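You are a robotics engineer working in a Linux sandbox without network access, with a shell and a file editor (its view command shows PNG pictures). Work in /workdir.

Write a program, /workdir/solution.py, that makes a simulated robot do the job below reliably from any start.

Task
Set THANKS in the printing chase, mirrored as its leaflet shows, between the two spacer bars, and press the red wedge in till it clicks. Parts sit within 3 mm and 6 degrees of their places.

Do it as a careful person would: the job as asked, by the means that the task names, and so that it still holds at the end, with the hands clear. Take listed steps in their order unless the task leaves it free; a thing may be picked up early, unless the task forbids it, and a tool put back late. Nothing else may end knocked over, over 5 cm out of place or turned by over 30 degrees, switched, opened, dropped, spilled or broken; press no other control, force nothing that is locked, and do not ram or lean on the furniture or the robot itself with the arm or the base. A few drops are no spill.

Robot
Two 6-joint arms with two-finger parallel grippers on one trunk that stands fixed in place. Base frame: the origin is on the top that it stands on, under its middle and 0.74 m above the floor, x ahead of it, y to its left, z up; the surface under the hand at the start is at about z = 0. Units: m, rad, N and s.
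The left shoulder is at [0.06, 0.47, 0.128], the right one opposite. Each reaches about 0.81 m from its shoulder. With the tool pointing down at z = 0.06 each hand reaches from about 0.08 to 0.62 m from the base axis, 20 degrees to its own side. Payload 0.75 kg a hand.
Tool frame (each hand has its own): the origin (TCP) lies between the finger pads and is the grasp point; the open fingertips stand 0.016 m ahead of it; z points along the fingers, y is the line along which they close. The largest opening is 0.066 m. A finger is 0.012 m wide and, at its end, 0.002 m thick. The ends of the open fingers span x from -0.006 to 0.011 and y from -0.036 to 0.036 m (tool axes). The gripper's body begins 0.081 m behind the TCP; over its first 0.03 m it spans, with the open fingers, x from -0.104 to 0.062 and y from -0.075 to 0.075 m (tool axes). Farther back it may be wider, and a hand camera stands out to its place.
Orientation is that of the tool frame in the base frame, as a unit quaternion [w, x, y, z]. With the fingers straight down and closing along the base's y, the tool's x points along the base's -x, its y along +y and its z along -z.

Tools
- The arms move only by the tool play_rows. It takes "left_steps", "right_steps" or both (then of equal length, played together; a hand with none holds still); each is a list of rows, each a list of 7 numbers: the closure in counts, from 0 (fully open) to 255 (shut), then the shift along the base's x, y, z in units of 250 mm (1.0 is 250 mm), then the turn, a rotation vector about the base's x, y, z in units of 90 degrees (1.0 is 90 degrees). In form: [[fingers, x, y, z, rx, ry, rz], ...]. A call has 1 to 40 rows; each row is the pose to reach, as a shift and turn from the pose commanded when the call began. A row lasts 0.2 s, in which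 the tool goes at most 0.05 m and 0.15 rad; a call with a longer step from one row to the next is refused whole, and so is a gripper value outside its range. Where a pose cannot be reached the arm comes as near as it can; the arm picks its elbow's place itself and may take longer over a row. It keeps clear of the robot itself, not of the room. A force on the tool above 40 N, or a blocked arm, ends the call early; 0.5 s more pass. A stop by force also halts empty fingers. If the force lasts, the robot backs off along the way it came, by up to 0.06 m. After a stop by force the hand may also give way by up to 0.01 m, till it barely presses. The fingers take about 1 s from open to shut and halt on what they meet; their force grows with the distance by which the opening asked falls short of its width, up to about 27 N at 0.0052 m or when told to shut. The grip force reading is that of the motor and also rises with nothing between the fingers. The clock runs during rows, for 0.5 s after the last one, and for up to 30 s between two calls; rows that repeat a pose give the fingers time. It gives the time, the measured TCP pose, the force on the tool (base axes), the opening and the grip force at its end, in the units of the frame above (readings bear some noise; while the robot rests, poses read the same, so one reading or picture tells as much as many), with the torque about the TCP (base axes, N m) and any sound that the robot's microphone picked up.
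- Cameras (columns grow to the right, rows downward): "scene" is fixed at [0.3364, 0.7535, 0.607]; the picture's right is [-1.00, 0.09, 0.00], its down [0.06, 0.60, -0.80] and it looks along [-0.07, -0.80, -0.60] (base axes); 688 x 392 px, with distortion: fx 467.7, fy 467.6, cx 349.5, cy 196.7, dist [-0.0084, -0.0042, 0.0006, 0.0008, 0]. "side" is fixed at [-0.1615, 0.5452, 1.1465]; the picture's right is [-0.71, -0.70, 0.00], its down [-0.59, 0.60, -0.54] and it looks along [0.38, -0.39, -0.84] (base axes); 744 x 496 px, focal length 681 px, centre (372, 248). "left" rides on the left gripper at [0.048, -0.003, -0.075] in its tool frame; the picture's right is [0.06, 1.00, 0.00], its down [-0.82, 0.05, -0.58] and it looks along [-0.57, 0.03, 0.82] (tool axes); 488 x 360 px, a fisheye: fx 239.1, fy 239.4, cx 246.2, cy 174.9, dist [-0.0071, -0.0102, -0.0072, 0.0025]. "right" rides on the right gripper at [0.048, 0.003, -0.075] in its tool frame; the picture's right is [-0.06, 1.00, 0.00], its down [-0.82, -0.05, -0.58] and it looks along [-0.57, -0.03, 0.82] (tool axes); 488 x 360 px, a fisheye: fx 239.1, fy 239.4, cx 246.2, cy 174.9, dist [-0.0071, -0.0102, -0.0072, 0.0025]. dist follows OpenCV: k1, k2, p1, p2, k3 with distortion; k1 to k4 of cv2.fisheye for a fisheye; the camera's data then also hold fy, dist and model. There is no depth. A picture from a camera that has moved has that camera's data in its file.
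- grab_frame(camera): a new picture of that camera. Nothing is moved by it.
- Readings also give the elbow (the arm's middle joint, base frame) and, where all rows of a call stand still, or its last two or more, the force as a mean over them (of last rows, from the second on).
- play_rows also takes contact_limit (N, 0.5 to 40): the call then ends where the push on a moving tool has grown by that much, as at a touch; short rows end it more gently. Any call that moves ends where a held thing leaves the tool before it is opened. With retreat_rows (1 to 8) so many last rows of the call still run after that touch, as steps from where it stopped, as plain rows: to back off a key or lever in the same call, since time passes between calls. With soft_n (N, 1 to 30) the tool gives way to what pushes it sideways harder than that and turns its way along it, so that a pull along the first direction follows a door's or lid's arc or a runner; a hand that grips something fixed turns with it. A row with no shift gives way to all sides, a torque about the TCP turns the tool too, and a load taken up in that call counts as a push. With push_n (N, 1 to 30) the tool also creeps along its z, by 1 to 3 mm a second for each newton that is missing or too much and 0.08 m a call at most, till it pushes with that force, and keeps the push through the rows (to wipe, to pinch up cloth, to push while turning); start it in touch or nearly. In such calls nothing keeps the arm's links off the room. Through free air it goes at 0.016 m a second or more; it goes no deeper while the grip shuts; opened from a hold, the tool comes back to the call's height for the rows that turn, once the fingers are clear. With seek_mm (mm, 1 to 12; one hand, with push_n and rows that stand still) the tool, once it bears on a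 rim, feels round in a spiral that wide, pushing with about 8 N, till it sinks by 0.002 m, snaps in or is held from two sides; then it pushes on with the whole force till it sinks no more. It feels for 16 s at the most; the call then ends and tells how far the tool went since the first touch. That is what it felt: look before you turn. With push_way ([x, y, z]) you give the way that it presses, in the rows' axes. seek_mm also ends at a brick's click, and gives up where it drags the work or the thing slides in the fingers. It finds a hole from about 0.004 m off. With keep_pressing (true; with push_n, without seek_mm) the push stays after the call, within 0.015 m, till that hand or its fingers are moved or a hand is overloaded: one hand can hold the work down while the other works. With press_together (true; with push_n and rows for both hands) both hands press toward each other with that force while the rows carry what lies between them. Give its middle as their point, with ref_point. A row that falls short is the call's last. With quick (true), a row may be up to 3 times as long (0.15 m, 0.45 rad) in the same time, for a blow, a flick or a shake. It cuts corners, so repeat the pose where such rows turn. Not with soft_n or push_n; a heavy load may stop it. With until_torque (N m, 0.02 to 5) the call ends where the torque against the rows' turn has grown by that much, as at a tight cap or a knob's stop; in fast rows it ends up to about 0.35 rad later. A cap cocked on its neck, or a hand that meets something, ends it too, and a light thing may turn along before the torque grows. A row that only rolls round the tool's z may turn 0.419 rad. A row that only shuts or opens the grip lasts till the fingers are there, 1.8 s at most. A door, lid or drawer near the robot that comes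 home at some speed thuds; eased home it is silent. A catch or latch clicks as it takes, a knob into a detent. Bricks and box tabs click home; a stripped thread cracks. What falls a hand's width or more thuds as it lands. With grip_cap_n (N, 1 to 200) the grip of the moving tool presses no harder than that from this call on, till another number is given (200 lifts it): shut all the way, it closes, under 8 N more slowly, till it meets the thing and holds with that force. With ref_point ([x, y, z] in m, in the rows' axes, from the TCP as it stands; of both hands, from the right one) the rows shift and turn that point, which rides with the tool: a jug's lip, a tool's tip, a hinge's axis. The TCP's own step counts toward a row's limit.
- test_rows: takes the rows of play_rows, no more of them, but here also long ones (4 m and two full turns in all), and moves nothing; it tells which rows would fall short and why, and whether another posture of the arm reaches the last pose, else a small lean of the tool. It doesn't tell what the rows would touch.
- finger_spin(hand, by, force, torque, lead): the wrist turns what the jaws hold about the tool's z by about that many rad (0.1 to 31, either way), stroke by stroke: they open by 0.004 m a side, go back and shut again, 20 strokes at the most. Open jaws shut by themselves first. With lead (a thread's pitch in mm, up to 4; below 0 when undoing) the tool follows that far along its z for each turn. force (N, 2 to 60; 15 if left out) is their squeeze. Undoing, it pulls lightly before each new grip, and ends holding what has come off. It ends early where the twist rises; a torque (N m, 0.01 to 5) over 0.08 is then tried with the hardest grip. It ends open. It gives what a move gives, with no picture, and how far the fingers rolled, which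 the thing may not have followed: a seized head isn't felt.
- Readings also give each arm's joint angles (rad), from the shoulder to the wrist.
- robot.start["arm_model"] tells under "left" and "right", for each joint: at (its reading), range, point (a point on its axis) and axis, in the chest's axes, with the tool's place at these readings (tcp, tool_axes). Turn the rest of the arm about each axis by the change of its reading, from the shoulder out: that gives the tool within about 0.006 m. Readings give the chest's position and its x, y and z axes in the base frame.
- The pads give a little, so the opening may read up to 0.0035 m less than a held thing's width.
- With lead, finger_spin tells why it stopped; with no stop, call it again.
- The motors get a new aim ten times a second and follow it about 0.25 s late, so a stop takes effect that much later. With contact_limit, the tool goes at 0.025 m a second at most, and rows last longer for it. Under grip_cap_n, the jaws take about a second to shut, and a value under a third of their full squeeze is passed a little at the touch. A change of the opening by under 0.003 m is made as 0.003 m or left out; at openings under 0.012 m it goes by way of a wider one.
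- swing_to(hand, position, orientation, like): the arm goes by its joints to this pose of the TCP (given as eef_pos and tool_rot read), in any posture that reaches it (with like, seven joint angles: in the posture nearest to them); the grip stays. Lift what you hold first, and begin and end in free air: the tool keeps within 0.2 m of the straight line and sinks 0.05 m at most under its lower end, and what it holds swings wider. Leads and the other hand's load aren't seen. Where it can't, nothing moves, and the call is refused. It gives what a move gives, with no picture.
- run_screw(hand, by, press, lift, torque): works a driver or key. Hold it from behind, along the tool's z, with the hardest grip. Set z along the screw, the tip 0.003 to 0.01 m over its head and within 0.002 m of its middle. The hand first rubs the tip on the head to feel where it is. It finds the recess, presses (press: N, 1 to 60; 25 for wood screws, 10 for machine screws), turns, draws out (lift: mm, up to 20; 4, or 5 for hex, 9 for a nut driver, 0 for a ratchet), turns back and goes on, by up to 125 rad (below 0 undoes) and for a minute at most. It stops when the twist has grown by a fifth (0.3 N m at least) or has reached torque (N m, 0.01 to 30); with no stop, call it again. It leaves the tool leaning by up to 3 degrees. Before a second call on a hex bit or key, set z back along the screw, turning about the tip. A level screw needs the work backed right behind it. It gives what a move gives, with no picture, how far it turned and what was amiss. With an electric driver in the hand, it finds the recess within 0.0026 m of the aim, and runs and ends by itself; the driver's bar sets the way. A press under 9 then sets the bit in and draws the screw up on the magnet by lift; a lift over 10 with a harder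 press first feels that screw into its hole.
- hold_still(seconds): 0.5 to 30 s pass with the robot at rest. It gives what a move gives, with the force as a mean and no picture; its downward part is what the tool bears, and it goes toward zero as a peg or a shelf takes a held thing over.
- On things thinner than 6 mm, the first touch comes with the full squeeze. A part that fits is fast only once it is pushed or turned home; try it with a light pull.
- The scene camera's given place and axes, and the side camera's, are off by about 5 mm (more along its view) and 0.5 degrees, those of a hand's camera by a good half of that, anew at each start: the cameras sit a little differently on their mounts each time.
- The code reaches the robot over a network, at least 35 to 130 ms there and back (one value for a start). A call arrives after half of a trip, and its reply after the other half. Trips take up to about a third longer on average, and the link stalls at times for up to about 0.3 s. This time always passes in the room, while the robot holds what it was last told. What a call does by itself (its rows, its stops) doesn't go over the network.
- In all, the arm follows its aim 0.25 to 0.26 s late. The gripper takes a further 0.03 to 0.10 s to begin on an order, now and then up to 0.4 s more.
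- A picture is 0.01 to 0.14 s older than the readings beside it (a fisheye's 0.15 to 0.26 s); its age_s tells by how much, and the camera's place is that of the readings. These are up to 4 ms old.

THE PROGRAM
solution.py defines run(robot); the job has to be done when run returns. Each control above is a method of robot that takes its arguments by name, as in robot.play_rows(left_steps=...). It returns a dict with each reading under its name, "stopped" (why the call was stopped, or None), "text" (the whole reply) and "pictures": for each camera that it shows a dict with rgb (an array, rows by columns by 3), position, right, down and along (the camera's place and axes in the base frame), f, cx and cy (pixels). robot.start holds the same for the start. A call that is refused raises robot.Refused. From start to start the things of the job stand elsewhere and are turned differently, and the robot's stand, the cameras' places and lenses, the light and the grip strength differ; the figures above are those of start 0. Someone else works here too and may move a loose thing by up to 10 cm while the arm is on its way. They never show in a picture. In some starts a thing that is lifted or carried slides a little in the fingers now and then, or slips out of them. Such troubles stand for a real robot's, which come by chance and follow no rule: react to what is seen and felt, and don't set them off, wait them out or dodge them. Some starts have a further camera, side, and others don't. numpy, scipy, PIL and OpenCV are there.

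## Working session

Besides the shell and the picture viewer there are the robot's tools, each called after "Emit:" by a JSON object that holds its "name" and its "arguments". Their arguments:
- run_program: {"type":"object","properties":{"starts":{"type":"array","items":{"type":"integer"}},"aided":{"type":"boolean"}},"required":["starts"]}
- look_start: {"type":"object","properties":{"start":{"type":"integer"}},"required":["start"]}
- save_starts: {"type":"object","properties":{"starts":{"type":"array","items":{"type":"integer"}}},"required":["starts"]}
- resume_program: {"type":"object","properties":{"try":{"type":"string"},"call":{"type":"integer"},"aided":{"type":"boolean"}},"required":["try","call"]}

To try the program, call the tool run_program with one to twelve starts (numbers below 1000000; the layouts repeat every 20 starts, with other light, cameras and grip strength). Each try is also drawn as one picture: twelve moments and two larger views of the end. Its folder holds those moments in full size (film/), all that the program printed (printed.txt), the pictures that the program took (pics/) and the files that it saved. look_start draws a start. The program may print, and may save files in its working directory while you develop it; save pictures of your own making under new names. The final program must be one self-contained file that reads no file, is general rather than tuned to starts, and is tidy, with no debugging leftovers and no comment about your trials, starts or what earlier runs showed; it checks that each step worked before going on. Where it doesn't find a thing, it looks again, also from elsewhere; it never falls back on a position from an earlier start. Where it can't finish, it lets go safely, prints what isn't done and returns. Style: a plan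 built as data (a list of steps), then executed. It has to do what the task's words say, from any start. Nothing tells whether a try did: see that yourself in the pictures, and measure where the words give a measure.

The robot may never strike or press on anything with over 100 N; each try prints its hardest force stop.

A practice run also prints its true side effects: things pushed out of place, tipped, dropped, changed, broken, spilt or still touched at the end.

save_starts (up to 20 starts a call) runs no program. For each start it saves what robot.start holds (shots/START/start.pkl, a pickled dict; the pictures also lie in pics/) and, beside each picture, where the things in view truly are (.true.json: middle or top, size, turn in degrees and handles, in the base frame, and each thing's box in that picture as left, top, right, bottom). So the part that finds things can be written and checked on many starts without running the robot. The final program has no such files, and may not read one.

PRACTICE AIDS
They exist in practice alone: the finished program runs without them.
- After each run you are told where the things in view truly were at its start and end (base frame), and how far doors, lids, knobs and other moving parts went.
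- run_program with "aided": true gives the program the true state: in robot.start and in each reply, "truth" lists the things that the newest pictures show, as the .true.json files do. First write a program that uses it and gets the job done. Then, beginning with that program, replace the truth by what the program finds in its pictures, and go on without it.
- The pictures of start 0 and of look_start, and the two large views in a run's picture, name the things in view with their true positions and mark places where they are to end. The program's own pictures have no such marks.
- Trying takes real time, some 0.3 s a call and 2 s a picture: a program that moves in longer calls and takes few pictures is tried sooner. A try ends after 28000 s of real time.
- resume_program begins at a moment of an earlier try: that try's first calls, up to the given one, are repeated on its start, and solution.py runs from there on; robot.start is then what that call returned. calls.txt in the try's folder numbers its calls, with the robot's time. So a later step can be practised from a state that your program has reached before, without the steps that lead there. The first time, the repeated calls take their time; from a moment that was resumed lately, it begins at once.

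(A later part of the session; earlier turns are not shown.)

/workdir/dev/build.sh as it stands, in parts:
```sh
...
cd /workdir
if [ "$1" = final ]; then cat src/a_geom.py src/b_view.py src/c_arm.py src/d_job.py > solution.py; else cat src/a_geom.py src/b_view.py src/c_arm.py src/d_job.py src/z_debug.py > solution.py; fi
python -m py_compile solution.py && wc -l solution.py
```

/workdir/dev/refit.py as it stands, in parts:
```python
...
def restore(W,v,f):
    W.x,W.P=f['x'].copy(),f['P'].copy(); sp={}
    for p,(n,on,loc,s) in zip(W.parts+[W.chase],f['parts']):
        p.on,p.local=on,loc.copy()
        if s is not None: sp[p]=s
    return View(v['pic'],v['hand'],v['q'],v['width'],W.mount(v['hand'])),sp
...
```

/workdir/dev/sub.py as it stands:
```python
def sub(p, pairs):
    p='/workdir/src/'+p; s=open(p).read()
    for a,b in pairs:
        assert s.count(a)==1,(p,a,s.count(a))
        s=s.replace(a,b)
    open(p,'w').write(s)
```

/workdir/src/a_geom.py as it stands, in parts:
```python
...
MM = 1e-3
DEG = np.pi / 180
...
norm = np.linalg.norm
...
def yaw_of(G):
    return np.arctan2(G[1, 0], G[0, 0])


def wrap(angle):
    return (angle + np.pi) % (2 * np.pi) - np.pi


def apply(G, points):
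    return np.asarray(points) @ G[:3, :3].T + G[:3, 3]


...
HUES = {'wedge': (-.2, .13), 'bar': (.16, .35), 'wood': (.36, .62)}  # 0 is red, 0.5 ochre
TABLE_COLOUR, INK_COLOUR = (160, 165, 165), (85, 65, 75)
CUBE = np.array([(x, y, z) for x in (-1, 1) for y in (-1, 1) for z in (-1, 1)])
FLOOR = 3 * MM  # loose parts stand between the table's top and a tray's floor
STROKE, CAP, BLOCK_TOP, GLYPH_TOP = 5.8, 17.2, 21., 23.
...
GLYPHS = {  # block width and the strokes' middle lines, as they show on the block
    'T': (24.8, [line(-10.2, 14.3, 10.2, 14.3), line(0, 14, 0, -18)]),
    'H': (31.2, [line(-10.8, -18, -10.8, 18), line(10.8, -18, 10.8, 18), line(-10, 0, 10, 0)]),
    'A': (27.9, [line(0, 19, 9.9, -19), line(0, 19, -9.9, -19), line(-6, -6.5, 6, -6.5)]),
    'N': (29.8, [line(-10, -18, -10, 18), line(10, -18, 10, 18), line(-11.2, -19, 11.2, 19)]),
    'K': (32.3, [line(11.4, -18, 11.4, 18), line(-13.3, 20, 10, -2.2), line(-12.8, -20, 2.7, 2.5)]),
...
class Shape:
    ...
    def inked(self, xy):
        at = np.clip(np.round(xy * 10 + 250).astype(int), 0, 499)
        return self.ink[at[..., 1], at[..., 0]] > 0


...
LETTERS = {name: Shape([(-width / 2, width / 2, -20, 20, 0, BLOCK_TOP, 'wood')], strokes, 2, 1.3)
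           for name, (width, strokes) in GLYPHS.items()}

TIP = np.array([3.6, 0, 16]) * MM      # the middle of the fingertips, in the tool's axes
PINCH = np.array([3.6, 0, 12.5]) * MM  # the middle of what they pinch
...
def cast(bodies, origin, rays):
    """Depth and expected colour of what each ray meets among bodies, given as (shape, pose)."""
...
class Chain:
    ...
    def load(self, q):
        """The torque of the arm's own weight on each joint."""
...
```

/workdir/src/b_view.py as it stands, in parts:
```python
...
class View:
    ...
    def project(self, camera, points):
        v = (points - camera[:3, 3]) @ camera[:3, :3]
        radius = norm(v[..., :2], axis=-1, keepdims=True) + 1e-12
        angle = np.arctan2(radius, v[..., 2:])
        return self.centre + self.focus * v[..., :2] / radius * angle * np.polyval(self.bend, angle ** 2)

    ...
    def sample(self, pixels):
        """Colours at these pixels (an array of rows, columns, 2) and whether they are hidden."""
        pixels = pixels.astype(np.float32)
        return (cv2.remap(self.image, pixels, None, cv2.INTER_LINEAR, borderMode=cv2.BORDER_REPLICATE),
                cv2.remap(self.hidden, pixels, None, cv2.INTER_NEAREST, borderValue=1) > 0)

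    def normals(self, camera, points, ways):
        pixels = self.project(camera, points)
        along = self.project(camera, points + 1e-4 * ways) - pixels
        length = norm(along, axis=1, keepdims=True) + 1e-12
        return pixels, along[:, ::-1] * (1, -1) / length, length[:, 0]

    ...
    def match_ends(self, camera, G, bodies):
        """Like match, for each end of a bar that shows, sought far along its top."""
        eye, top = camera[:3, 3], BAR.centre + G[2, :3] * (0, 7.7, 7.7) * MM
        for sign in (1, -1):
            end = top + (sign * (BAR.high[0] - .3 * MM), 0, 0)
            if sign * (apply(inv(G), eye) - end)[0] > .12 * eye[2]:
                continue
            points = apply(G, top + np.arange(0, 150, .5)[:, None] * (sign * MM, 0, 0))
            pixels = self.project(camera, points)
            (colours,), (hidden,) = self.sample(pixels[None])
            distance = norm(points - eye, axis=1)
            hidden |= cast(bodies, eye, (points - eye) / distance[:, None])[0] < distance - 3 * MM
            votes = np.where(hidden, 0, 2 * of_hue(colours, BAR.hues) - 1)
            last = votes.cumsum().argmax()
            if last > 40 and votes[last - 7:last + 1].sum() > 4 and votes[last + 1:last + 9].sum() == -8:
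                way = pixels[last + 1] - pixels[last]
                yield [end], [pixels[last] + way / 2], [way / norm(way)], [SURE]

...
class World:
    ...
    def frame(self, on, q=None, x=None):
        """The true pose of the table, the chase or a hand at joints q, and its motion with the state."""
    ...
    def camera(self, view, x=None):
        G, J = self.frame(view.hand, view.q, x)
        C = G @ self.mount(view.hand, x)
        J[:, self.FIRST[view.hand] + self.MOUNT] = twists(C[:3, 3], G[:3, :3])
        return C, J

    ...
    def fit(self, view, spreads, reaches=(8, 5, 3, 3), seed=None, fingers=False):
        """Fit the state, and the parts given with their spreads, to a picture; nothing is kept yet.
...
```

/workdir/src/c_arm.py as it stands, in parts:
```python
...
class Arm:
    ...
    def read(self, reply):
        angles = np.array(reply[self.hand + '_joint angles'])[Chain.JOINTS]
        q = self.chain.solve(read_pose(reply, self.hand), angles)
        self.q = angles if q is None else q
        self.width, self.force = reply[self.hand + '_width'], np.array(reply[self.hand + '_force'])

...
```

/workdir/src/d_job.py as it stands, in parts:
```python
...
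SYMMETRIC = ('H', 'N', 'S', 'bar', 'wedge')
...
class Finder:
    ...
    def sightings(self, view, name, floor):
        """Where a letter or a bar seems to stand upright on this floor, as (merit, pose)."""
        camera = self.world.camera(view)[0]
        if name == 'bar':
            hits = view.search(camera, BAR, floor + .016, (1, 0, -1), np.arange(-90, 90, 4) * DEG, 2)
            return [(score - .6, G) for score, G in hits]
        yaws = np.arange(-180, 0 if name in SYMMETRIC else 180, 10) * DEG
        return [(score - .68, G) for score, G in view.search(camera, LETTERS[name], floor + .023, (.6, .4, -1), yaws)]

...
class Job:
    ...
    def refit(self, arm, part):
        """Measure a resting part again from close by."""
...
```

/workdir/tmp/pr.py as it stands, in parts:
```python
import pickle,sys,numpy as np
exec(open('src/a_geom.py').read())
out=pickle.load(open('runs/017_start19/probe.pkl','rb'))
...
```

```bash
cd /workdir; for s in 2 6; do grep -E 'wedge' runs/028_start$s/dbg.txt | grep -v truth | cut -c1-120 | head -22; echo; done;  grep -v -e '   truth' runs/028_start2/dbg.txt | sed -n '/>> step 10/,/> set_down/p' | cut -c1-200 | head -30
```

```text
   c21 v7 wedge 0.56/68 (351.1 -277.3 2.5 y165.0 t0.0)
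   c21 v7 wedge 0.58/65 (346.0 -311.5 14.4 y149.9 t90.0)
   c24 v8 wedge 0.98/50 (349.9 -268.0 9.8 y1.0 t90.0)
   c24 v8 wedge 0.88/58 (349.6 -270.1 0.8 y-0.3 t0.0)
   c24 v8 wedge 0.98/41 (350.3 -262.8 8.3 y-3.4 t90.0)
>> step 13 press the wedge in call 346
> locate wedge
> pick ('wedge', '(350.3 -262.8 8.3 y-3.4 t90.0)', 'right', '(0.0 13.9 41.2 y90.0 t60.0)', 0.056, 8.9)
   c353 v69 wedge 0.45/117 (341.0 -255.5 12.2 y-5.0 t90.0)
   c353 v69 wedge 0.24/118 (346.0 -266.8 29.2 y-6.3 t84.2)
   c353 v69 wedge 0.99/100 (338.0 -271.2 4.0 y174.7 t0.2)
   c353 v69 wedge 0.98/100 (337.8 -271.5 3.5 y175.0 t1.3)
   c353 v69 wedge 0.54/37 (240.7 -471.5 12.7 y107.5 t90.0)
   c353 v69 wedge 0.59/39 (240.2 -473.9 10.0 y108.7 t88.0)
   c353 v69 wedge 0.52/113 (336.2 -281.7 14.8 y171.9 t90.0)
   c353 v69 wedge 0.82/105 (337.4 -279.1 22.3 y175.3 t53.4)
   c353 v69 wedge 0.44/39 (261.7 -467.2 2.8 y109.6 t0.0)
   c353 v69 wedge 0.63/41 (267.3 -465.5 4.7 y100.9 t22.8)
   c353 v69 wedge 0.45/117 (341.0 -255.5 12.2 y-5.0 t90.0)
   c353 v69 wedge 0.24/118 (346.0 -266.8 29.2 y-6.3 t84.2)
   c353 v69 wedge 0.99/100 (338.0 -271.3 4.3 y174.8 t0.3)
!! SETBACK wedge is not where it was

   c21 v7 wedge 0.56/68 (322.3 -383.1 2.3 y166.6 t0.0)
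   c21 v7 wedge 0.60/42 (324.5 -390.9 14.8 y-11.2 t90.0)
   c24 v8 wedge 1.00/37 (320.6 -406.2 10.4 y167.9 t90.0)
   c24 v8 wedge 1.00/44 (323.3 -381.5 1.3 y168.7 t0.0)
   c24 v8 wedge 1.00/37 (320.4 -401.5 9.1 y166.5 t90.0)
>> step 13 press the wedge in call 392
> locate wedge
> pick ('wedge', '(320.4 -401.5 9.1 y166.5 t90.0)', 'right', '(0.0 13.9 41.2 y90.0 t60.0)', 0.056, 8.7)
   c396 v76 wedge 0.20/118 (321.9 -402.4 13.2 y169.4 t90.0)
   c396 v76 wedge 0.28/112 (320.9 -399.6 26.7 y169.1 t78.9)
   c396 v76 wedge 0.94/95 (318.9 -370.0 2.4 y170.0 t0.1)
   c396 v76 wedge 0.98/97 (318.7 -370.2 2.3 y169.8 t0.6)
   c396 v76 wedge 0.29/62 (317.6 -352.4 13.1 y4.9 t90.0)
   c396 v76 wedge 0.35/105 (319.4 -363.2 22.9 y-5.0 t41.9)
   c396 v76 wedge 0.20/118 (321.9 -402.4 13.2 y169.4 t90.0)
   c396 v76 wedge 0.28/112 (320.9 -399.6 26.7 y169.1 t78.9)
   c396 v76 wedge 0.92/95 (318.9 -370.0 2.4 y169.9 t0.1)
!! SETBACK wedge is not where it was
>> step 13 press the wedge in call 399
> locate wedge
> pick ('wedge', '(318.9 -370.0 2.4 y169.9 t0.1)', 'right', '(-3.6 0.0 44.0 y0.0 t0.0)', 0.026, 2.2)
   c404 v78 wedge 1.00/80 (321.7 -369.3 2.3 y169.4 t0.0)

>> step 10 set T call 244
> locate T
> locate T
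> pick ('T', '(259.1 199.3 3.2 y92.3 t0.0)', 'left', '(-3.6 0.0 29.5 y0.0 t0.0)', 0.052, 5.2)
   c246 still 0 {} w 65.9 (351.5 -20.8 64.9 y-90.6 t0.6) [ 3.2 -5.5 -1.8]
   c247 mv l 24 (306.2 86.7 71.1 y-179.1 t0.6) err [ 0.83 -0.8   2.29] [ 0.07  0.32 -0.03] F [ 3.9 -7.4 -1.3] w 65.9 
   c248 mv l 24 (259.0 195.3 73.8 y92.4 t0.2) err [-0.35 -0.42  1.07] [-0.19 -0.12  0.09] F [ 3.  -5.1 -0.9] w 65.9 
   c249 v53 T 0.67/150 (261.6 200.8 4.3 y92.4 t0.0)
   c249 v53 T 0.67/150 (261.7 200.9 4.8 y92.5 t0.0)
   c250 still 54 {} w 51.8 (259.0 196.4 74.1 y92.3 t0.4) [ 3.4 -4.  -1.4]
   c251 mv l 4 (261.4 197.0 48.7 y92.0 t0.2) err [-0.47 -0.37 -0.55] [ 0.34  0.41 -0.24] F [ 0.1 -0.5  3.1] w 51.8 
   c252 v54 T 0.64/150 (262.0 200.7 4.0 y92.1 t0.1)
   c252 v54 T 0.63/150 (262.1 200.7 4.3 y92.1 t0.1)
   c253 mv l 4 (269.8 197.2 39.6 y92.4 t1.3) err [7.63 0.1  5.86] [-0.95 -1.12  0.41] F [ 3.   0.7 11.6] w 52.4 
   c254 mv l 2 (263.3 197.4 33.4 y92.2 t0.2) err [ 1.08  0.29 -0.36] [-0.31  0.02  0.08] F [ 0.5 -0.1  1.8] w 51.8 
   c255 mv l 1 (262.6 197.5 35.3 y92.4 t0.4) err [0.4  0.41 1.55] [-0.16 -0.01  0.17] F [ 3.6 -4.  -2.1] w 51.8 
   c256 mv l 1 (262.2 198.2 32.2 y92.0 t0.3) err [-0.03  1.17 -1.61] [ 0.17  0.02 -0.08] F [-1.2  3.   1.9] w 51.8 
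   c257 still 255 {} w 38.9 (261.4 198.3 30.9 y92.2 t0.5) [-0.3  1.3  0.9]
   c258 mv l 6 (260.1 199.9 71.2 y92.3 t0.7) err [-1.22  1.54 -1.49] [ 0.22 -0.    0.08] F [-0.3 -0.1 -4.4] w 38.9 HELD T d [-2 -2 -1] tilt 0 est 0
> set_down 
```

```bash
cd /workdir; python - <<'E'
exec(open('/workdir/dev/sub.py').read())
sub('b_view.py',[
('''            points = apply(G, top + np.arange(0, 150, .5)[:, None] * (sign * MM, 0, 0))
            pixels = self.project(camera, points)
            (colours,), (hidden,) = self.sample(pixels[None])
            distance = norm(points - eye, axis=1)
            hidden |= cast(bodies, eye, (points - eye) / distance[:, None])[0] < distance - 3 * MM
''','''            points = apply(G, top + np.arange(0, 150, .5)[:, None] * (sign * MM, 0, 0))
            pixels, colours, hidden = self.probe(camera, points, bodies)
'''),
('''    def normals(self, camera, points, ways):
''','''    def probe(self, camera, points, bodies):
        """The pixels and colours of points, and whether the fingers or bodies hide them."""
        pixels, rays = self.project(camera, points), points - camera[:3, 3]
        (colours,), (hidden,) = self.sample(pixels[None])
        distance = norm(rays, axis=1)
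        return pixels, colours, hidden | (cast(bodies, camera[:3, 3], rays / distance[:, None])[0] < distance - 3 * MM)

    def legibility(self, camera, shape, G, bodies):
        """How much better a block's face fits its own letter than any other, or its own turned round."""
        _, colours, hidden = self.probe(camera, apply(G, FACE * MM), bodies)
        if hidden.mean() > .6:
            return 0
        signs = np.array([shape.inked(FACE), *(other.inked(way * FACE) for other in LETTERS.values() for way in (1, -1))])
        rivals = (signs != signs[0]).mean(1) > .05
        signs, dark = (a - a.mean(-1, keepdims=True) for a in (signs[:, ~hidden], -colours[~hidden] @ WOOD_TINT))
        scores = signs @ dark / (norm(signs, axis=1) * norm(dark) + 1e-9)
        self.last = scores[0], hidden.mean()
        return scores[0] - scores[rivals].max()

    def normals(self, camera, points, ways):
'''),
])
sub('a_geom.py',[
("           for name, (width, strokes) in GLYPHS.items()}\n","           for name, (width, strokes) in GLYPHS.items()}\nFACE = np.array([(x, y, 22.) for x in np.linspace(-11, 11, 16) for y in np.linspace(-17, 17, 24)])\n"),
("TABLE_COLOUR, INK_COLOUR = (160, 165, 165), (85, 65, 75)\n","TABLE_COLOUR, INK_COLOUR = (160, 165, 165), (85, 65, 75)\nWOOD_TINT = (.6, .4, -1)  # weights of red, green and blue that set wood off from ink and ground\n"),
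])
sub('d_job.py',[("floor + .023, (.6, .4, -1), yaws)","floor + .023, WOOD_TINT, yaws)")])
E
cat > dev/legib.py <<'E'
exec(open('/workdir/dev/refit.py').read().split("if __name__")[0])
from multiprocessing import Pool
def one(run):
    L,W=load(run); out=[]
    for i,v in enumerate(L['views']):
        for fi,f0 in enumerate(v.get('fits',[])):
            if fi!=len(v['fits'])-1: continue
            view,sp=restore(W,v,f0)
            if not any(p.name in LETTERS for p in sp): continue
            f=W.fit(view,sp,**f0['k']); C=W.camera(view,f.x)[0]
            poses={p:W.frame(p.on,view.q,f.x)[0]@f.poses.get(p,p.local) for p in W.parts+[W.chase] if p.on in('table','chase',view.hand)}
            bodies=[(p.shape,G) for p,G in poses.items()]
            for p,q in f.quality.items():
                if p and p.name in LETTERS and q>.6:
                    view.last=(0,1); m=view.legibility(C,p.shape,poses[p],bodies)
                    t=[t for t in v['truth'] if t['name']=='letter %s block'%p.name.lower()]
                    if not t: continue
                    c=apply(poses[p],p.shape.centre); k=2 if p.name in SYMMETRIC else 1
                    ok=norm(c[:2]-t[0]['centre'][:2])<.016 and abs(wrap(k*(yaw_of(poses[p])-t[0]['yaw']*DEG)))<.5
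                    out.append((ok,m,*view.last,q,p.name,p.on,run,i))
    return out
if __name__=='__main__':
    R=sum(Pool(6).map(one,sys.argv[1:]),[])
    for ok in (True,False):
        a=sorted([r for r in R if r[0]==ok and r[3]<1],key=lambda r:r[1] if ok else -r[1]); print(ok,len(a),'undecided',len([r for r in R if r[0]==ok and r[3]==1]))
        if a: print(np.percentile([r[1] for r in a],[0,1,5,50,100]),np.percentile([r[2] for r in a],[0,1,5,50,100]))
        for r in a[:14]: print('  m %.2f own %.2f hid %.2f q %.2f'%r[1:5],*r[5:])
E
nproc; time python dev/legib.py 028_start{1,2,5,6,7,8}
```

```text
2
True 791 undecided 95
[-0.406  0.108  0.199  0.379  0.779] [-0.11   0.422  0.55   0.861  0.968]
  m -0.41 own -0.10 hid 0.00 q 1.00 A table 028_start1 44
  m -0.40 own -0.11 hid 0.00 q 0.62 H table 028_start8 79
  m -0.25 own -0.01 hid 0.00 q 0.63 A table 028_start1 51
  m -0.18 own 0.16 hid 0.00 q 0.75 H table 028_start8 71
  m -0.17 own 0.02 hid 0.00 q 0.69 H left 028_start8 80
  m -0.13 own 0.21 hid 0.00 q 0.67 H table 028_start8 70
  m -0.03 own 0.11 hid 0.00 q 0.86 A table 028_start1 52
  m 0.07 own 0.56 hid 0.38 q 0.82 H left 028_start8 73
  m 0.11 own 0.61 hid 0.00 q 0.83 H table 028_start8 78
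  m 0.13 own 0.36 hid 0.00 q 0.62 S chase 028_start1 50
  m 0.15 own 0.77 hid 0.00 q 0.68 N chase 028_start7 67
  m 0.15 own 0.75 hid 0.00 q 0.78 N chase 028_start2 60
  m 0.15 own 0.74 hid 0.00 q 0.74 N chase 028_start1 68
  m 0.16 own 0.77 hid 0.00 q 0.79 N chase 028_start8 93
False 24 undecided 14
[-1.004 -1.004 -1.002 -0.453  0.483] [-0.221 -0.195 -0.109  0.459  0.864]
  m 0.48 own 0.86 hid 0.00 q 0.67 T table 028_start2 53
  m 0.43 own 0.86 hid 0.00 q 0.63 T table 028_start2 54
  m 0.37 own 0.85 hid 0.12 q 0.75 T table 028_start2 47
  m -0.27 own 0.04 hid 0.00 q 0.82 H table 028_start8 72
  m -0.33 own 0.53 hid 0.04 q 0.79 T left 028_start2 55
  m -0.34 own 0.59 hid 0.05 q 0.75 T right 028_start2 58
  m -0.34 own 0.57 hid 0.05 q 0.85 T right 028_start2 59
  m -0.35 own 0.56 hid 0.05 q 0.85 T right 028_start2 60
  m -0.43 own 0.50 hid 0.00 q 0.90 T chase 028_start2 70
  m -0.44 own 0.48 hid 0.00 q 0.88 T chase 028_start2 76
  m -0.44 own 0.48 hid 0.00 q 0.88 T chase 028_start2 68
  m -0.45 own 0.46 hid 0.00 q 0.91 T table 028_start2 57
  m -0.46 own 0.45 hid 0.00 q 0.91 T table 028_start2 56
  m -0.46 own 0.48 hid 0.00 q 0.89 T chase 028_start2 61
real	0m20.131s
user	0m38.577s
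sys	0m0.768s
```

```bash
cd /workdir; python - <<'E'
import cv2,numpy as np,pickle
L=pickle.load(open('runs/028_start2/log.pkl','rb'))
ims=[cv2.imread('runs/028_start2/v%03d.jpg'%k)[:560,150:830] for k in (47,53,54,55)]
cv2.imwrite('tmp/a.png',np.vstack([np.hstack(ims[:2]),np.hstack(ims[2:])]))
for k in (8,47,53,54,55):
    print([ (t['name'],t['centre'],t['yaw'],t['tilt']) for t in L['views'][k]['truth'] if 'letter t' in t['name']])
E
```

```text
[('letter t block', [0.269, 0.199, 0.016], -88.0, 0)]
[('letter t block', [0.269, 0.199, 0.016], -88.0, 0)]
[('letter t block', [0.269, 0.199, 0.016], -88.0, 0)]
[('letter t block', [0.269, 0.199, 0.016], -88.0, 0)]
[('letter t block', [0.222, 0.0, 0.059], 90.0, 1)]
```

View /workdir/tmp/a.png

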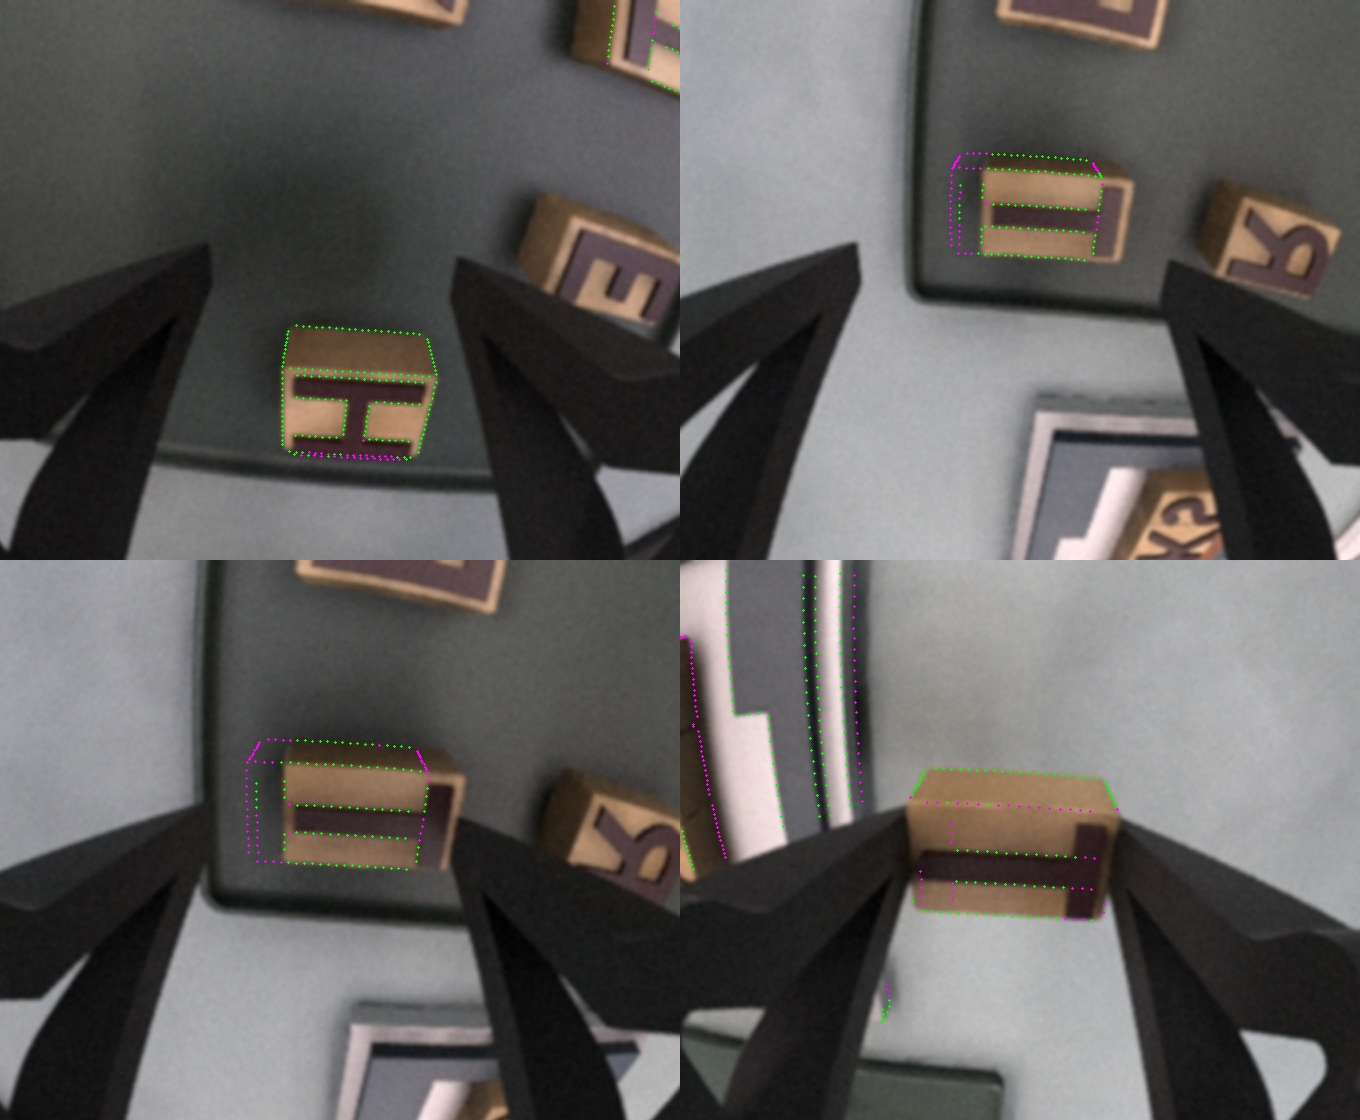

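```bash
cd /workdir; grep -v -e ' still 0' runs/028_start1/dbg.txt | sed -n '/>> step 8/,/>> step 9/p' | grep -E 'SETBACK|^>|HELD|!!|truth|still 255' | cut -c1-210 | head -60; python - <<'E'
import pickle
L=pickle.load(open('/workdir/runs/028_start1/log.pkl','rb')); last=None
for k,v in enumerate(L['views']):
    t=[(t['centre'],t['yaw'],t['tilt']) for t in v['truth'] if t['name']=='letter a block']
    if t and t!=last: print(k,v['call'],t); last=t
E
```

```text
>> step 8 set A call 170
> locate A
> locate A
> pick ('A', '(405.7 247.8 5.0 y-176.8 t0.0)', 'left', '(-3.6 0.0 29.5 y0.0 t0.0)', 0.052, 0.2)
   c181 still 255 {} w 38.7 (413.9 253.2 34.7 y-175.5 t0.3) [ 0.  -0.7  4.6]
   c182 mv l 6 (411.6 254.9 72.9 y-175.4 t0.4) err [-2.32  1.68 -2.47] [0.34 0.4  0.06] F [ 0.3 -0.7 -4.1] w 38.7 HELD A d [ 9 -1 -2] tilt 0 est 1
> insert ('A', 'left')
   c183 mv l 13 (330.3 128.7 74.5 y-132.3 t0.5) err [ 0.27  2.76 -1.06] [ 0.32 -0.13  0.1 ] F [-2.8  4.6 -0.3] w 38.7 HELD A d [ 9  0 -4] tilt 1 est 1
   !! c184 play_rows stopped in row 19 (left hand): the held thing left the tool; the commanded pose is now the measured one {'stopped in row 19 (left hand)': 'the held thing left the tool; the commanded pose i
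      truth s b(9 74 24 y-90 t0) k b(8 46 24 y-90 t0) n b(6 15 24 y-90 t0) a b(6 -34 26 y-81 t90) spa(37 0 20 y90 t0) chase [0.34, 0.01, 0.01] -90.0
!! SETBACK A slipped out of the left hand
>> step 8 set A call 184
> locate A
> locate A
> pick ('A', '(338.6 -32.6 24.4 y-86.9 t89.8)', 'left', '(-21.5 0.0 22.5 y180.0 t60.0)', 0.052, 8.6)
      truth s b(9 74 24 y-90 t0) k b(8 46 24 y-90 t0) n b(6 15 24 y-90 t0) a b(6 -34 26 y80 t90) spa(37 0 20 y90 t0) chase [0.34, 0.01, 0.01] -90.0
      truth s b(9 74 24 y-90 t0) k b(8 46 24 y-90 t0) n b(6 15 24 y-90 t0) a b(6 -34 26 y85 t90) spa(37 0 20 y90 t0) chase [0.34, 0.01, 0.01] -90.0
      truth s b(9 74 24 y-90 t0) k b(8 46 24 y-90 t0) n b(6 15 24 y-90 t0) a b(6 -34 26 y81 t90) spa(37 0 20 y90 t0) chase [0.34, 0.01, 0.01] -90.0
      truth s b(9 74 24 y-90 t0) k b(8 46 24 y-90 t0) n b(6 15 24 y-90 t0) a b(6 -34 26 y118 t90) spa(37 0 20 y90 t0) chase [0.34, 0.01, 0.01] -90.0
      truth s b(9 74 24 y-90 t0) k b(8 46 24 y-90 t0) n b(6 15 24 y-90 t0) a b(7 -35 26 y-100 t90) spa(37 0 20 y90 t0) chase [0.34, 0.01, 0.01] -90.0
   c208 still 255 {} w 39.1 (340.3 -9.5 41.6 y-84.0 t49.6) [ 1.7 -0.5  4.7]
      truth s b(9 74 24 y-90 t0) k b(8 46 24 y-90 t0) n b(6 15 24 y-90 t0) a b(6 -32 58 y122 t91) spa(37 0 20 y90 t0) chase [0.34, 0.01, 0.01] -90.0
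   c209 mv l 5 (339.3 -6.8 73.6 y-83.5 t48.4) err [-0.93  2.71 -5.86] [1.16 0.35 0.26] F [ 0.5  0.  -4.7] w 39.1 HELD A d [8 1 1] tilt 91 est 108
      truth s b(9 74 24 y-90 t0) k b(8 46 24 y-90 t0) n b(6 15 24 y-90 t0) a b(6 -35 61 y-166 t90) spa(37 0 20 y90 t0) chase [0.34, 0.01, 0.01] -90.0
   c210 mv l 1 (339.2 -8.8 77.3 y-83.8 t49.3) err [-1.06  0.71 -2.18] [ 0.27  0.22 -0.04] F [ 0.3 -1.4 -2.7] w 39.1 HELD A d [8 0 0] tilt 90 est 109
> set_down 
      truth s b(9 74 24 y-90 t0) k b(8 46 24 y-90 t0) n b(6 15 24 y-90 t0) a b(6 -35 62 y-161 t90) spa(37 0 20 y90 t0) chase [0.34, 0.01, 0.01] -90.0
      truth s b(9 74 24 y-90 t0) k b(8 46 24 y-90 t0) n b(6 15 24 y-90 t0) spa(37 0 20 y90 t0) chase [0.34, 0.01, 0.01] -90.0
   c212 mv l 25 (264.8 -7.8 91.2 y-179.3 t46.5) err [ 0.4  -2.    2.22] [ 0.1   0.02 -0.59] F [ 4.9 -6.4 -3.1] w 39.0 HELD A d [4 2 0] tilt 120 est 71
   c213 mv l 25 (190.2 -3.1 78.1 y90.1 t44.5) err [ 0.67 -0.24  0.92] [ 0.48 -0.16  0.22] F [ 3.1 -6.9 -2.4] w 39.0 HELD A d [ 6  4 -1] tilt 177 est 15
   c215 mv l 10 (189.9 -3.9 29.9 y90.2 t44.8) err [ 0.39 -1.09  2.25] [-0.09  0.1   0.17] F [1.8 0.  4.4] w 39.0 HELD A d [ 13 -12  -7] tilt 177 est 21
   c216 mv l 1 (190.1 -4.4 29.9 y90.0 t45.1) err [ 0.58 -1.54  2.28] [-0.35 -0.2   0.1 ] F [1.5 0.4 4.8] w 39.0 HELD A d [ 12 -12  -7] tilt 177 est 20
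> release (-145.7 -8.2 8.2 y-90.1 t20.4)
> locate A
> pick ('A', '(185.7 -2.9 3.0 y-89.8 t0.0)', 'left', '(3.6 0.0 29.5 y180.0 t0.0)', 0.052, 5.1)
!! SETBACK A is not where it was
>> step 8 set A call 225
> locate A
> locate A
> pick ('A', '(188.3 -16.2 22.9 y88.7 t0.3)', 'right', '(-13.4 0.0 -5.6 y0.0 t30.0)', 0.052, 33.2)
   c238 still 255 {} w 38.7 (189.5 -28.2 30.4 y88.4 t29.9) [-1.8 -6.1  1.2]
   c239 mv r 6 (190.8 -28.1 73.4 y88.1 t30.3) err [1.33 0.14 0.79] [ 0.32 -0.45 -0.57] F [ 0.6  0.2 -4.9] w 38.7 HELD A d [ 7  0 -1] tilt 180 est 179
> set_down 
   c241 mv r 25 (218.4 -18.5 86.4 y-178.7 t37.5) err [-1.64  1.64 -0.26] [-0.39  0.67  0.55] F [-2.6 -3.5  1. ] w 38.7 HELD A d [ 9 -1 -2] tilt 135 est 135
   c242 mv r 25 (222.0 -10.2 82.4 y-89.8 t45.0) err [1.84 1.88 2.35] [-0.01  0.14  0.32] F [ 1.7 -1.3  1.3] w 38.7 HELD A d [ 8  0 -1] tilt 105 est 105
   c244 mv r 8 (221.1 -11.3 36.3 y-89.9 t45.2) err [0.85 0.81 3.27] [ 0.41 -0.14 -0.03] F [0.2 0.  3.9] w 38.7 HELD A d [10  2 -4] tilt 107 est 105
   c245 mv r 1 (221.1 -10.4 36.4 y-89.8 t45.6) err [0.95 1.75 3.31] [ 0.34 -0.02  0.08] F [ 0.4 -0.3  6.1] w 38.7 HELD A d [10  1 -4] tilt 107 est 105
> release (-110.6 -19.1 23.4 y-88.9 t75.5)
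> locate A
> pick ('A', '(221.2 -9.4 17.0 y-88.5 t90.0)', 'left', '(-19.5 0.0 25.9 y180.0 t60.0)', 0.052, 10.2)
   c268 still 255 {} w 38.7 (223.3 6.9 35.2 y-90.4 t29.9) [-2.3  6.1  0.8]
   c269 mv l 6 (223.7 6.7 80.7 y-90.8 t30.1) err [ 0.41 -0.24  0.1 ] [-0.22 -0.21 -0.28] F [ 0.2 -1.5 -5.1] w 38.7 HELD A d [ 7  1 -1] tilt 90 est 90
> set_down 
   c271 mv l 25 (221.7 10.3 93.1 y177.5 t38.6) err [-0.25 -1.25  2.13] [ 0.19  0.47 -0.02] F [ 1.4 -4.8 -2.2] w 38.7 HELD A d [ 7  2 -1] tilt 69 est 69
   c272 mv l 25 (221.4 16.4 80.2 y89.8 t44.8) err [ 1.15 -0.01  0.92] [ 0.17  0.13 -0.32] F [ 3.8 -4.3 -3.6] w 38.7 HELD A d [ 8  2 -2] tilt 16 est 15
   c274 mv l 8 (221.5 15.7 34.6 y90.2 t44.9) err [ 1.21 -0.72  0.08] [ 0.14  0.29 -0.13] F [1.5 0.  3.4] w 38.7 HELD A d [ 8  3 -1] tilt 15 est 17
   c275 mv l 1 (221.3 16.3 34.8 y90.2 t44.8) err [ 1.09 -0.05  0.21] [ 0.09 -0.16  0.24] F [ 3.2 -5.7 -4.4] w 38.7 HELD A d [ 7  2 -1] tilt 16 est 17
> release (-110.3 -6.9 5.2 y-89.9 t16.8)
> locate A
> pick ('A', '(221.5 -0.6 3.0 y-89.4 t0.0)', 'right', '(-3.6 0.0 29.5 y0.0 t0.0)', 0.052, 5.1)
0 4 [([0.42, 0.252, 0.016], -176.0, 0)]
43 191 [([0.346, -0.024, 0.026], -81.0, 90)]
46 214 [([0.197, -0.016, 0.062], -93.0, 177)]
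47 225 [([0.197, -0.016, 0.012], -92.0, 180)]
50 243 [([0.23, 0.002, 0.064], 91.0, 105)]
51 257 [([0.23, -0.005, 0.014], 112.0, 90)]
53 273 [([0.229, 0.002, 0.061], 90.0, 16)]
54 285 [([0.229, 0.004, 0.012], 90.0, 0)]
56 298 [([0.35, -0.007, 0.058], 90.0, 0)]
57 301 [([0.348, -0.006, 0.035], 90.0, 1)]
58 310 [([0.35, -0.005, 0.024], 90.0, 0)]
63 337 [([0.349, -0.004, 0.024], 90.0, 0)]
74 404 [([0.35, -0.004, 0.024], 90.0, 0)]
82 445 [([0.34, -0.004, 0.031], -92.0, 29)]
```

```bash
cd /workdir; grep -v -e ' still 0' runs/028_start1/dbg.txt | sed -n '/>> step 12/,$p' | grep -E 'SETBACK|^>|HELD|!!|still 255|F \[.*[1-9][0-9]\.[0-9]\]' | cut -c1-190 | head -50;  grep '   truth' runs/028_start1/dbg.txt | tail -7 | cut -c60-200
```

```text
>> step 12 check the loose forme call 408
> inspect 
!! SETBACK not seen in place: A
>> step 8 set A call 421
> locate A
> locate A
> pick ('A', '(341.5 -2.6 11.0 y90.0 t0.1)', 'right', '(3.6 0.0 29.5 y180.0 t0.0)', 0.052, 18.3)
   c437 still 255 {} w 38.9 (341.3 2.5 45.1 y-89.8 t0.7) [-2.6 -3.1  4.2]
   c438 mv r 5 (339.8 0.9 72.7 y-89.8 t0.0) err [-1.54 -1.57 -6.24] [-0.5   0.46 -0.02] F [-0.9 -1.2 -4.8] w 38.9 HELD A d [ 9 -3  0] tilt 1 est 1
   c439 mv r 1 (340.0 1.3 77.9 y-89.8 t0.4) err [-1.33 -1.16 -1.04] [-0.32  0.14  0.06] F [-2.2 -1.9 -4. ] w 38.9 HELD A d [ 9 -2 -1] tilt 1 est 0
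> insert ('A', 'right')
   c440 mv r 25 (328.8 -4.8 78.6 y-179.5 t0.4) err [-1.16  0.33 -0.5 ] [-0.25 -0.09  0.03] F [ 2.8  4.3 -1.3] w 38.9 HELD A d [ 8 -1  0] tilt 1 est 0
   !! c441 play_rows stopped in row 19 (right hand): the held thing left the tool; the commanded pose is now the measured one {'stopped in row 19 (right hand)': 'the held thing left the tool
!! SETBACK A slipped out of the right hand
>> step 8 set A call 441
> locate A
> locate A
> pick ('A', '(576.7 -80.6 22.2 y176.6 t87.4)', 'right', '(17.4 22.5 10.5 y-45.0 t90.0)', 0.033, 33.3)
!! SETBACK A is not where it was
>> step 8 set A call 450
> locate A
> locate A
> pick ('A', '(594.2 -109.6 24.4 y-161.6 t0.0)', 'right', '(14.0 0.0 -8.6 y0.0 t45.0)', 0.052, 44.8)
!! SETBACK A is not where it was
>> step 8 set A call 468
> locate A
> locate A
> pick ('A', '(634.5 202.4 15.9 y19.1 t21.1)', 'left', '(0.0 -11.1 -11.4 y-90.0 t45.0)', 0.04, 63.5)
   !! c475 play_rows stopped in row 26 (left hand): the force on the tool passed its limit at 42 N (the readings are from after the stop); the commanded pose is now the measured one {'stops 
!! SETBACK the left arm stopped: stopped in row 26 (left hand): the force on the tool passed its limit at 42 N (the readings are from after the stop); the commanded pose is now the measured 
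>> step 8 set A call 475
> locate A
> locate A
> pick ('A', '(634.5 202.4 15.9 y19.1 t21.1)', 'left', '(0.0 -11.1 -11.4 y-90.0 t45.0)', 0.04, 63.5)
   !! c477 play_rows None {'stops so far': '1, the hardest at 42 N'}
   !! c478 play_rows stopped in row 4 (left hand): the force on the tool passed its limit at 48 N (the readings are from after the stop); the commanded pose is now the measured one {'stops s
!! SETBACK the left arm stopped: stopped in row 4 (left hand): the force on the tool passed its limit at 48 N (the readings are from after the stop); the commanded pose is now the measured o
>> step 8 set A call 478
> locate A
> locate A
> pick ('A', '(634.5 202.4 15.9 y19.1 t21.1)', 'left', '(0.0 -11.1 -11.4 y-90.0 t45.0)', 0.04, 63.5)
   !! c480 play_rows None {'stops so far': '2, the hardest at 48 N'}
   !! c481 play_rows stopped in row 3 (left hand): the force on the tool passed its limit at 50 N (the readings are from after the stop); the commanded pose is now the measured one {'stops s
!! SETBACK the left arm stopped: stopped in row 3 (left hand): the force on the tool passed its limit at 50 N (the readings are from after the stop); the commanded pose is now the measured o
   !! c482 play_rows None {'stops so far': '3, the hardest at 50 N'}
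   !! c483 play_rows None {'stops so far': '3, the hardest at 50 N'}
   !! c484 play_rows None {'stops so far': '3, the hardest at 50 N'}
 15 24 y-90 t0) a b(10 -14 24 y90 t0) h b(10 -44 24 y-89 t0) t b(8 -72 24 y-89 t0) spa(38 0 20 y90 t0) spa(-22 1 20 y90 t2) chase [0.34, 0.01
 15 24 y-90 t0) a b(10 -14 24 y90 t0) h b(10 -44 24 y-89 t0) t b(8 -72 24 y-89 t0) spa(38 0 20 y90 t0) spa(-22 1 20 y90 t1) chase [0.34, 0.01
 15 24 y-90 t0) a b(11 -15 24 y90 t0) h b(9 -44 24 y-90 t0) t b(8 -72 24 y-90 t0) spa(38 0 20 y90 t0) spa(-24 1 20 y90 t0) chase [0.34, 0.01,
 15 24 y-90 t0) a b(9 -17 51 y90 t1) h b(8 -45 24 y-90 t0) t b(8 -73 24 y-90 t0) spa(37 0 20 y90 t0) spa(-24 1 20 y90 t0) chase [0.34, 0.01, 
 15 24 y-90 t0) a b(9 -16 56 y90 t1) h b(8 -45 24 y-90 t0) t b(8 -73 24 y-90 t0) spa(37 0 20 y90 t0) spa(-24 1 20 y90 t0) chase [0.34, 0.01, 
 15 24 y-90 t0) a b(-8 -16 57 y0 t1) h b(8 -45 24 y-90 t0) t b(8 -73 24 y-90 t0) spa(37 0 20 y90 t0) spa(-24 1 20 y90 t0) chase [0.34, 0.01, 
 15 24 y-90 t0) a b(0 -14 31 y-92 t29) h b(8 -45 24 y-90 t0) t b(8 -73 24 y-90 t0) spa(37 0 20 y90 t0) spa(-24 1 20 y90 t0) chase [0.34, 0.01
```

```bash
cd /workdir; grep -v -e ' still 0' runs/028_start8/dbg.txt | sed -n '/>> step 9/,/>> step 10/p' | grep -E 'SETBACK|^>|!!|still 255' | cut -c1-150 | head -40; python - <<'E'
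import pickle
for s in (8,5):
  L=pickle.load(open(f'/workdir/runs/028_start{s}/log.pkl','rb')); last=None
  for k,v in enumerate(L['views']):
    t=[(t['centre'],t['yaw'],t['tilt']) for t in v['truth'] if t['name']=='letter h block']
    if t and t!=last: print(s,k,v['call'],t); last=t
E
```

```text
>> step 9 set H call 275
> locate H
> locate H
> pick ('H', '(334.3 159.5 5.7 y-85.7 t0.0)', 'left', '(3.6 0.0 29.5 y180.0 t0.0)', 0.052, 5.2)
   c289 still 255 {} w 38.9 (334.0 159.3 33.3 y94.6 t0.2) [ 2.3 -1.1  4.7]
> set_down 
> release (-122.1 88.2 1.1 y-90.5 t0.4)
> locate H
> pick ('H', '(218.5 -1.2 3.0 y-90.3 t0.0)', 'right', '(-3.6 0.0 29.5 y0.0 t0.0)', 0.052, 0.1)
   c313 still 255 {} w 38.9 (220.1 3.7 30.2 y-90.4 t0.3) [0.9 1.3 2.8]
> insert ('H', 'right')
> release (9.8 -45.6 13.2 y-89.8 t0.6)
> inspect ['H']
!! SETBACK not seen in place: H
>> step 9 set H call 340
> locate H
> locate H
> pick ('H', '(347.3 -136.8 32.2 y90.1 t0.0)', 'right', '(10.0 0.0 -7.6 y180.0 t30.0)', 0.047, 45.8)
   c358 still 255 {} w 38.9 (347.3 -126.9 43.5 y-90.1 t29.9) [-3.  -3.6  3.9]
> set_down 
> release (-120.1 77.3 22.0 y90.1 t75.0)
> locate H
> pick ('H', '(220.0 -11.4 18.6 y90.0 t90.0)', 'left', '(21.2 0.0 26.9 y0.0 t60.0)', 0.052, 8.2)
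!! SETBACK H is not where it was
>> step 9 set H call 382
> locate H
> locate H
> pick ('H', '(221.2 -26.5 16.5 y-75.9 t89.9)', 'left', '(21.2 0.0 26.9 y0.0 t60.0)', 0.052, 8.3)
   c396 still 255 {} w 38.9 (220.6 0.2 36.7 y-88.8 t30.1) [ 1.  -1.1  3.7]
> set_down 
> release (-120.4 31.7 7.7 y90.1 t18.8)
> locate H
> pick ('H', '(219.5 -60.7 3.0 y90.2 t0.0)', 'left', '(-3.6 0.0 29.5 y0.0 t0.0)', 0.052, 5.1)
!! SETBACK H is not where it was
>> step 9 set H call 433
> locate H
> locate H
> pick ('H', '(220.1 -56.7 22.5 y90.3 t0.3)', 'right', '(-13.4 0.0 -5.6 y0.0 t30.0)', 0.052, 33.2)
   c449 still 255 {} w 38.9 (221.4 -65.8 30.6 y90.3 t30.1) [-2.1 -3.1  0.7]
> set_down 
8 0 4 [([0.334, 0.16, 0.016], -86.0, 0)]
8 49 244 [([0.334, 0.161, 0.016], -86.0, 0)]
8 57 293 [([0.22, 0.0, 0.056], -90.0, 0)]
8 58 304 [([0.218, -0.002, 0.012], -90.0, 0)]
8 60 317 [([0.348, -0.135, 0.064], -90.0, 1)]
8 61 319 [([0.346, -0.138, 0.034], -90.0, 0)]
8 62 326 [([0.347, -0.137, 0.024], -90.0, 0)]
8 69 367 [([0.22, -0.006, 0.065], -90.0, 74)]
8 70 382 [([0.22, -0.015, 0.016], 92.0, 90)]
8 73 423 [([0.22, -0.059, 0.061], -90.0, 164)]
8 74 433 [([0.22, -0.058, 0.012], -90.0, 180)]
8 77 454 [([0.22, -0.003, 0.062], 89.0, 106)]
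8 78 467 [([0.221, -0.011, 0.016], 90.0, 90)]
8 80 480 [([0.22, -0.06, 0.061], 90.0, 18)]
8 81 492 [([0.22, -0.056, 0.012], 91.0, 0)]
8 83 504 [([0.347, -0.137, 0.059], 90.0, 0)]
8 84 507 [([0.346, -0.138, 0.035], 90.0, 0)]
8 85 516 [([0.347, -0.135, 0.024], 90.0, 0)]
8 93 568 [([0.348, -0.133, 0.024], 90.0, 0)]
8 99 611 [([0.35, -0.134, 0.024], 89.0, 0)]
8 100 615 [([0.35, -0.134, 0.024], 90.0, 0)]
8 112 715 [([0.351, -0.134, 0.024], 90.0, 0)]
5 0 4 [([0.333, 0.249, 0.016], -81.0, 0)]
5 48 209 [([0.219, 0.004, 0.056], -90.0, 0)]
5 49 220 [([0.133, 0.013, 0.012], -90.0, 0)]
5 72 351 [([0.216, 0.001, 0.058], -90.0, 1)]
5 73 361 [([0.218, 0.003, 0.012], -90.0, 0)]
5 75 372 [([0.347, -0.037, 0.059], -90.0, 0)]
5 76 375 [([0.348, -0.036, 0.036], -90.0, 0)]
5 77 383 [([0.35, -0.034, 0.024], -90.0, 0)]
5 82 411 [([0.35, -0.033, 0.024], -90.0, 0)]
5 83 417 [([0.35, -0.034, 0.024], -90.0, 0)]
5 88 449 [([0.351, -0.034, 0.024], -90.0, 0)]
5 89 453 [([0.35, -0.035, 0.024], -90.0, 0)]
5 98 509 [([0.351, -0.035, 0.024], -90.0, 0)]
```

```bash
cd /workdir; grep -E ' v6[2-6] ' runs/028_start8/dbg.txt | grep -oE 'v6[0-9]|H [01]\.[0-9]+/[0-9]+ \([^)]*\)' | tr '\n' ' ' | cut -c1-1500; echo; grep -E ' v82 ' runs/028_start1/dbg.txt | cut -c1-90 | head -50; python - <<'E'
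import cv2,numpy as np,pickle
L=pickle.load(open('runs/028_start8/log.pkl','rb')); M=pickle.load(open('runs/028_start1/log.pkl','rb'))
up=lambda v: cv2.resize(v['pic']['rgb'][:,:,::-1],None,fx=2,fy=2,interpolation=cv2.INTER_CUBIC)[:560,150:830]
ims=[up(L['views'][62]),up(L['views'][63]),up(M['views'][82]),up(M['views'][83])]
cv2.imwrite('tmp/a.png',np.vstack([np.hstack(ims[:2]),np.hstack(ims[2:])]))
E
```

```text
v62 H 0.90/190 (7.7 -47.3 11.8 y-89.9 t0.0) v63 H 0.94/179 (7.6 -47.4 11.8 y-89.7 t0.0) v64 H 0.71/157 (7.2 -47.9 12.1 y-90.2 t0.0) v65 H 0.81/104 (7.5 -47.2 12.0 y-89.4 t0.0) v66 H 0.93/152 (347.2 -136.3 8.9 y-89.8 t0.0) v66 H 0.85/88 (347.4 -152.4 23.6 y-90.1 t63.4) v66 H 0.30/67 (347.4 -153.7 25.3 y107.8 t90.0) v66 H 0.54/168 (347.2 -133.3 13.1 y89.9 t62.8) v66 H 0.44/133 (347.1 -132.8 25.9 y86.7 t89.9) v66 H 0.90/185 (347.5 -136.2 10.0 y90.1 t1.0) v66 H 0.88/152 (347.2 -136.7 11.0 y90.2 t0.0) v66 H 0.57/110 (347.3 -139.4 31.3 y91.7 t26.4) v66 H 0.93/85 (347.3 -137.0 32.3 y90.1 t0.0) v66 H 0.54/168 (347.2 -133.3 13.1 y-90.1 t62.8) v66 H 0.44/133 (346.9 -132.8 26.0 y-92.9 t89.9) v66 H 0.85/88 (347.4 -152.4 23.6 y89.9 t63.4) v66 H 0.30/67 (346.9 -153.7 25.4 y-74.0 t90.0) v66 H 0.90/185 (347.5 -136.2 10.1 y-89.9 t0.9) v66 H 0.88/152 (347.2 -136.7 11.0 y-89.8 t0.0) v66 H 0.57/110 (347.3 -139.4 31.3 y-88.3 t26.4) v66 H 0.92/72 (347.3 -137.0 32.4 y-89.9 t0.0) v66 H 0.91/182 (347.5 -136.3 10.2 y-89.9 t0.9) v66 H 0.88/152 (347.2 -136.7 11.0 y-89.8 t0.0) v66 H 0.90/179 (347.5 -136.4 10.4 y-89.9 t1.0) v66 H 0.88/152 (347.2 -136.7 11.0 y-89.8 t0.0) v66 H 0.90/185 (347.4 -136.3 10.1 y-89.9 t0.9) v66 H 0.88/152 (347.2 -136.7 11.0 y-89.8 t0.0) v66 H 0.97/72 (347.3 -136.8 32.2 y90.1 t0.0) 

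   c445 v82 
   c445 v82 A 0.49/72 (577.5 -83.8 18.2 y-171.8 t83.1)
   c445 v82 A 0.62/104 (582.6 -79.5 16.6 y-95.7 t89.9)
   c445 v82 A 0.44/66 (587.6 -61.4 20.9 y79.1 t82.4)
   c445 v82 A 0.59/90 (583.1 -57.5 16.1 y78.4 t90.0)
   c445 v82 A 0.59/74 (596.1 -75.5 12.3 y83.7 t12.1)
   c445 v82 A 0.42/125 (586.8 -71.1 2.8 y94.1 t0.0)
   c445 v82 A 0.30/84 (587.0 -73.6 26.0 y64.9 t0.6)
   c445 v82 A 0.66/79 (582.8 -71.6 24.0 y94.8 t0.0)
   c445 v82 A 0.78/59 (576.7 -81.0 21.7 y174.2 t87.3)
   c445 v82 A 0.65/65 (575.6 -80.4 22.4 y175.6 t89.9)
   c445 v82 A 0.76/71 (575.5 -60.6 23.4 y174.4 t87.8)
   c445 v82 A 0.50/94 (575.1 -58.0 21.9 y-175.9 t90.0)
   c445 v82 A 0.46/96 (597.9 -64.5 20.6 y-1.5 t86.8)
   c445 v82 A 0.52/79 (598.5 -62.7 16.3 y-19.4 t90.0)
   c445 v82 A 0.32/77 (574.9 -85.5 21.1 y16.6 t81.9)
   c445 v82 A 0.58/104 (582.7 -79.9 16.6 y81.2 t89.9)
   c445 v82 A 0.29/140 (589.9 -71.9 0.4 y-121.7 t4.4)
   c445 v82 A 0.26/143 (584.3 -71.2 2.6 y-119.4 t0.0)
   c445 v82 A 0.43/77 (590.9 -77.5 28.5 y-114.4 t2.2)
   c445 v82 A 0.49/65 (601.4 -72.0 25.2 y-91.1 t0.0)
   c445 v82 A 0.70/80 (578.5 -59.0 21.1 y-3.5 t87.4)
   c445 v82 A 0.48/102 (575.9 -57.8 21.7 y3.8 t90.0)
   c445 v82 A 0.78/63 (577.2 -80.7 21.7 y-2.9 t87.5)
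   c445 v82 A 0.64/70 (576.0 -80.2 22.3 y-3.2 t89.9)
   c445 v82 A 0.34/132 (335.7 -11.9 41.9 y-66.3 t30.2)
   c445 v82 A 0.20/128 (333.8 -8.7 12.0 y-59.7 t0.0)
   c445 v82 A 0.85/66 (576.7 -80.6 22.2 y176.6 t87.4)
```

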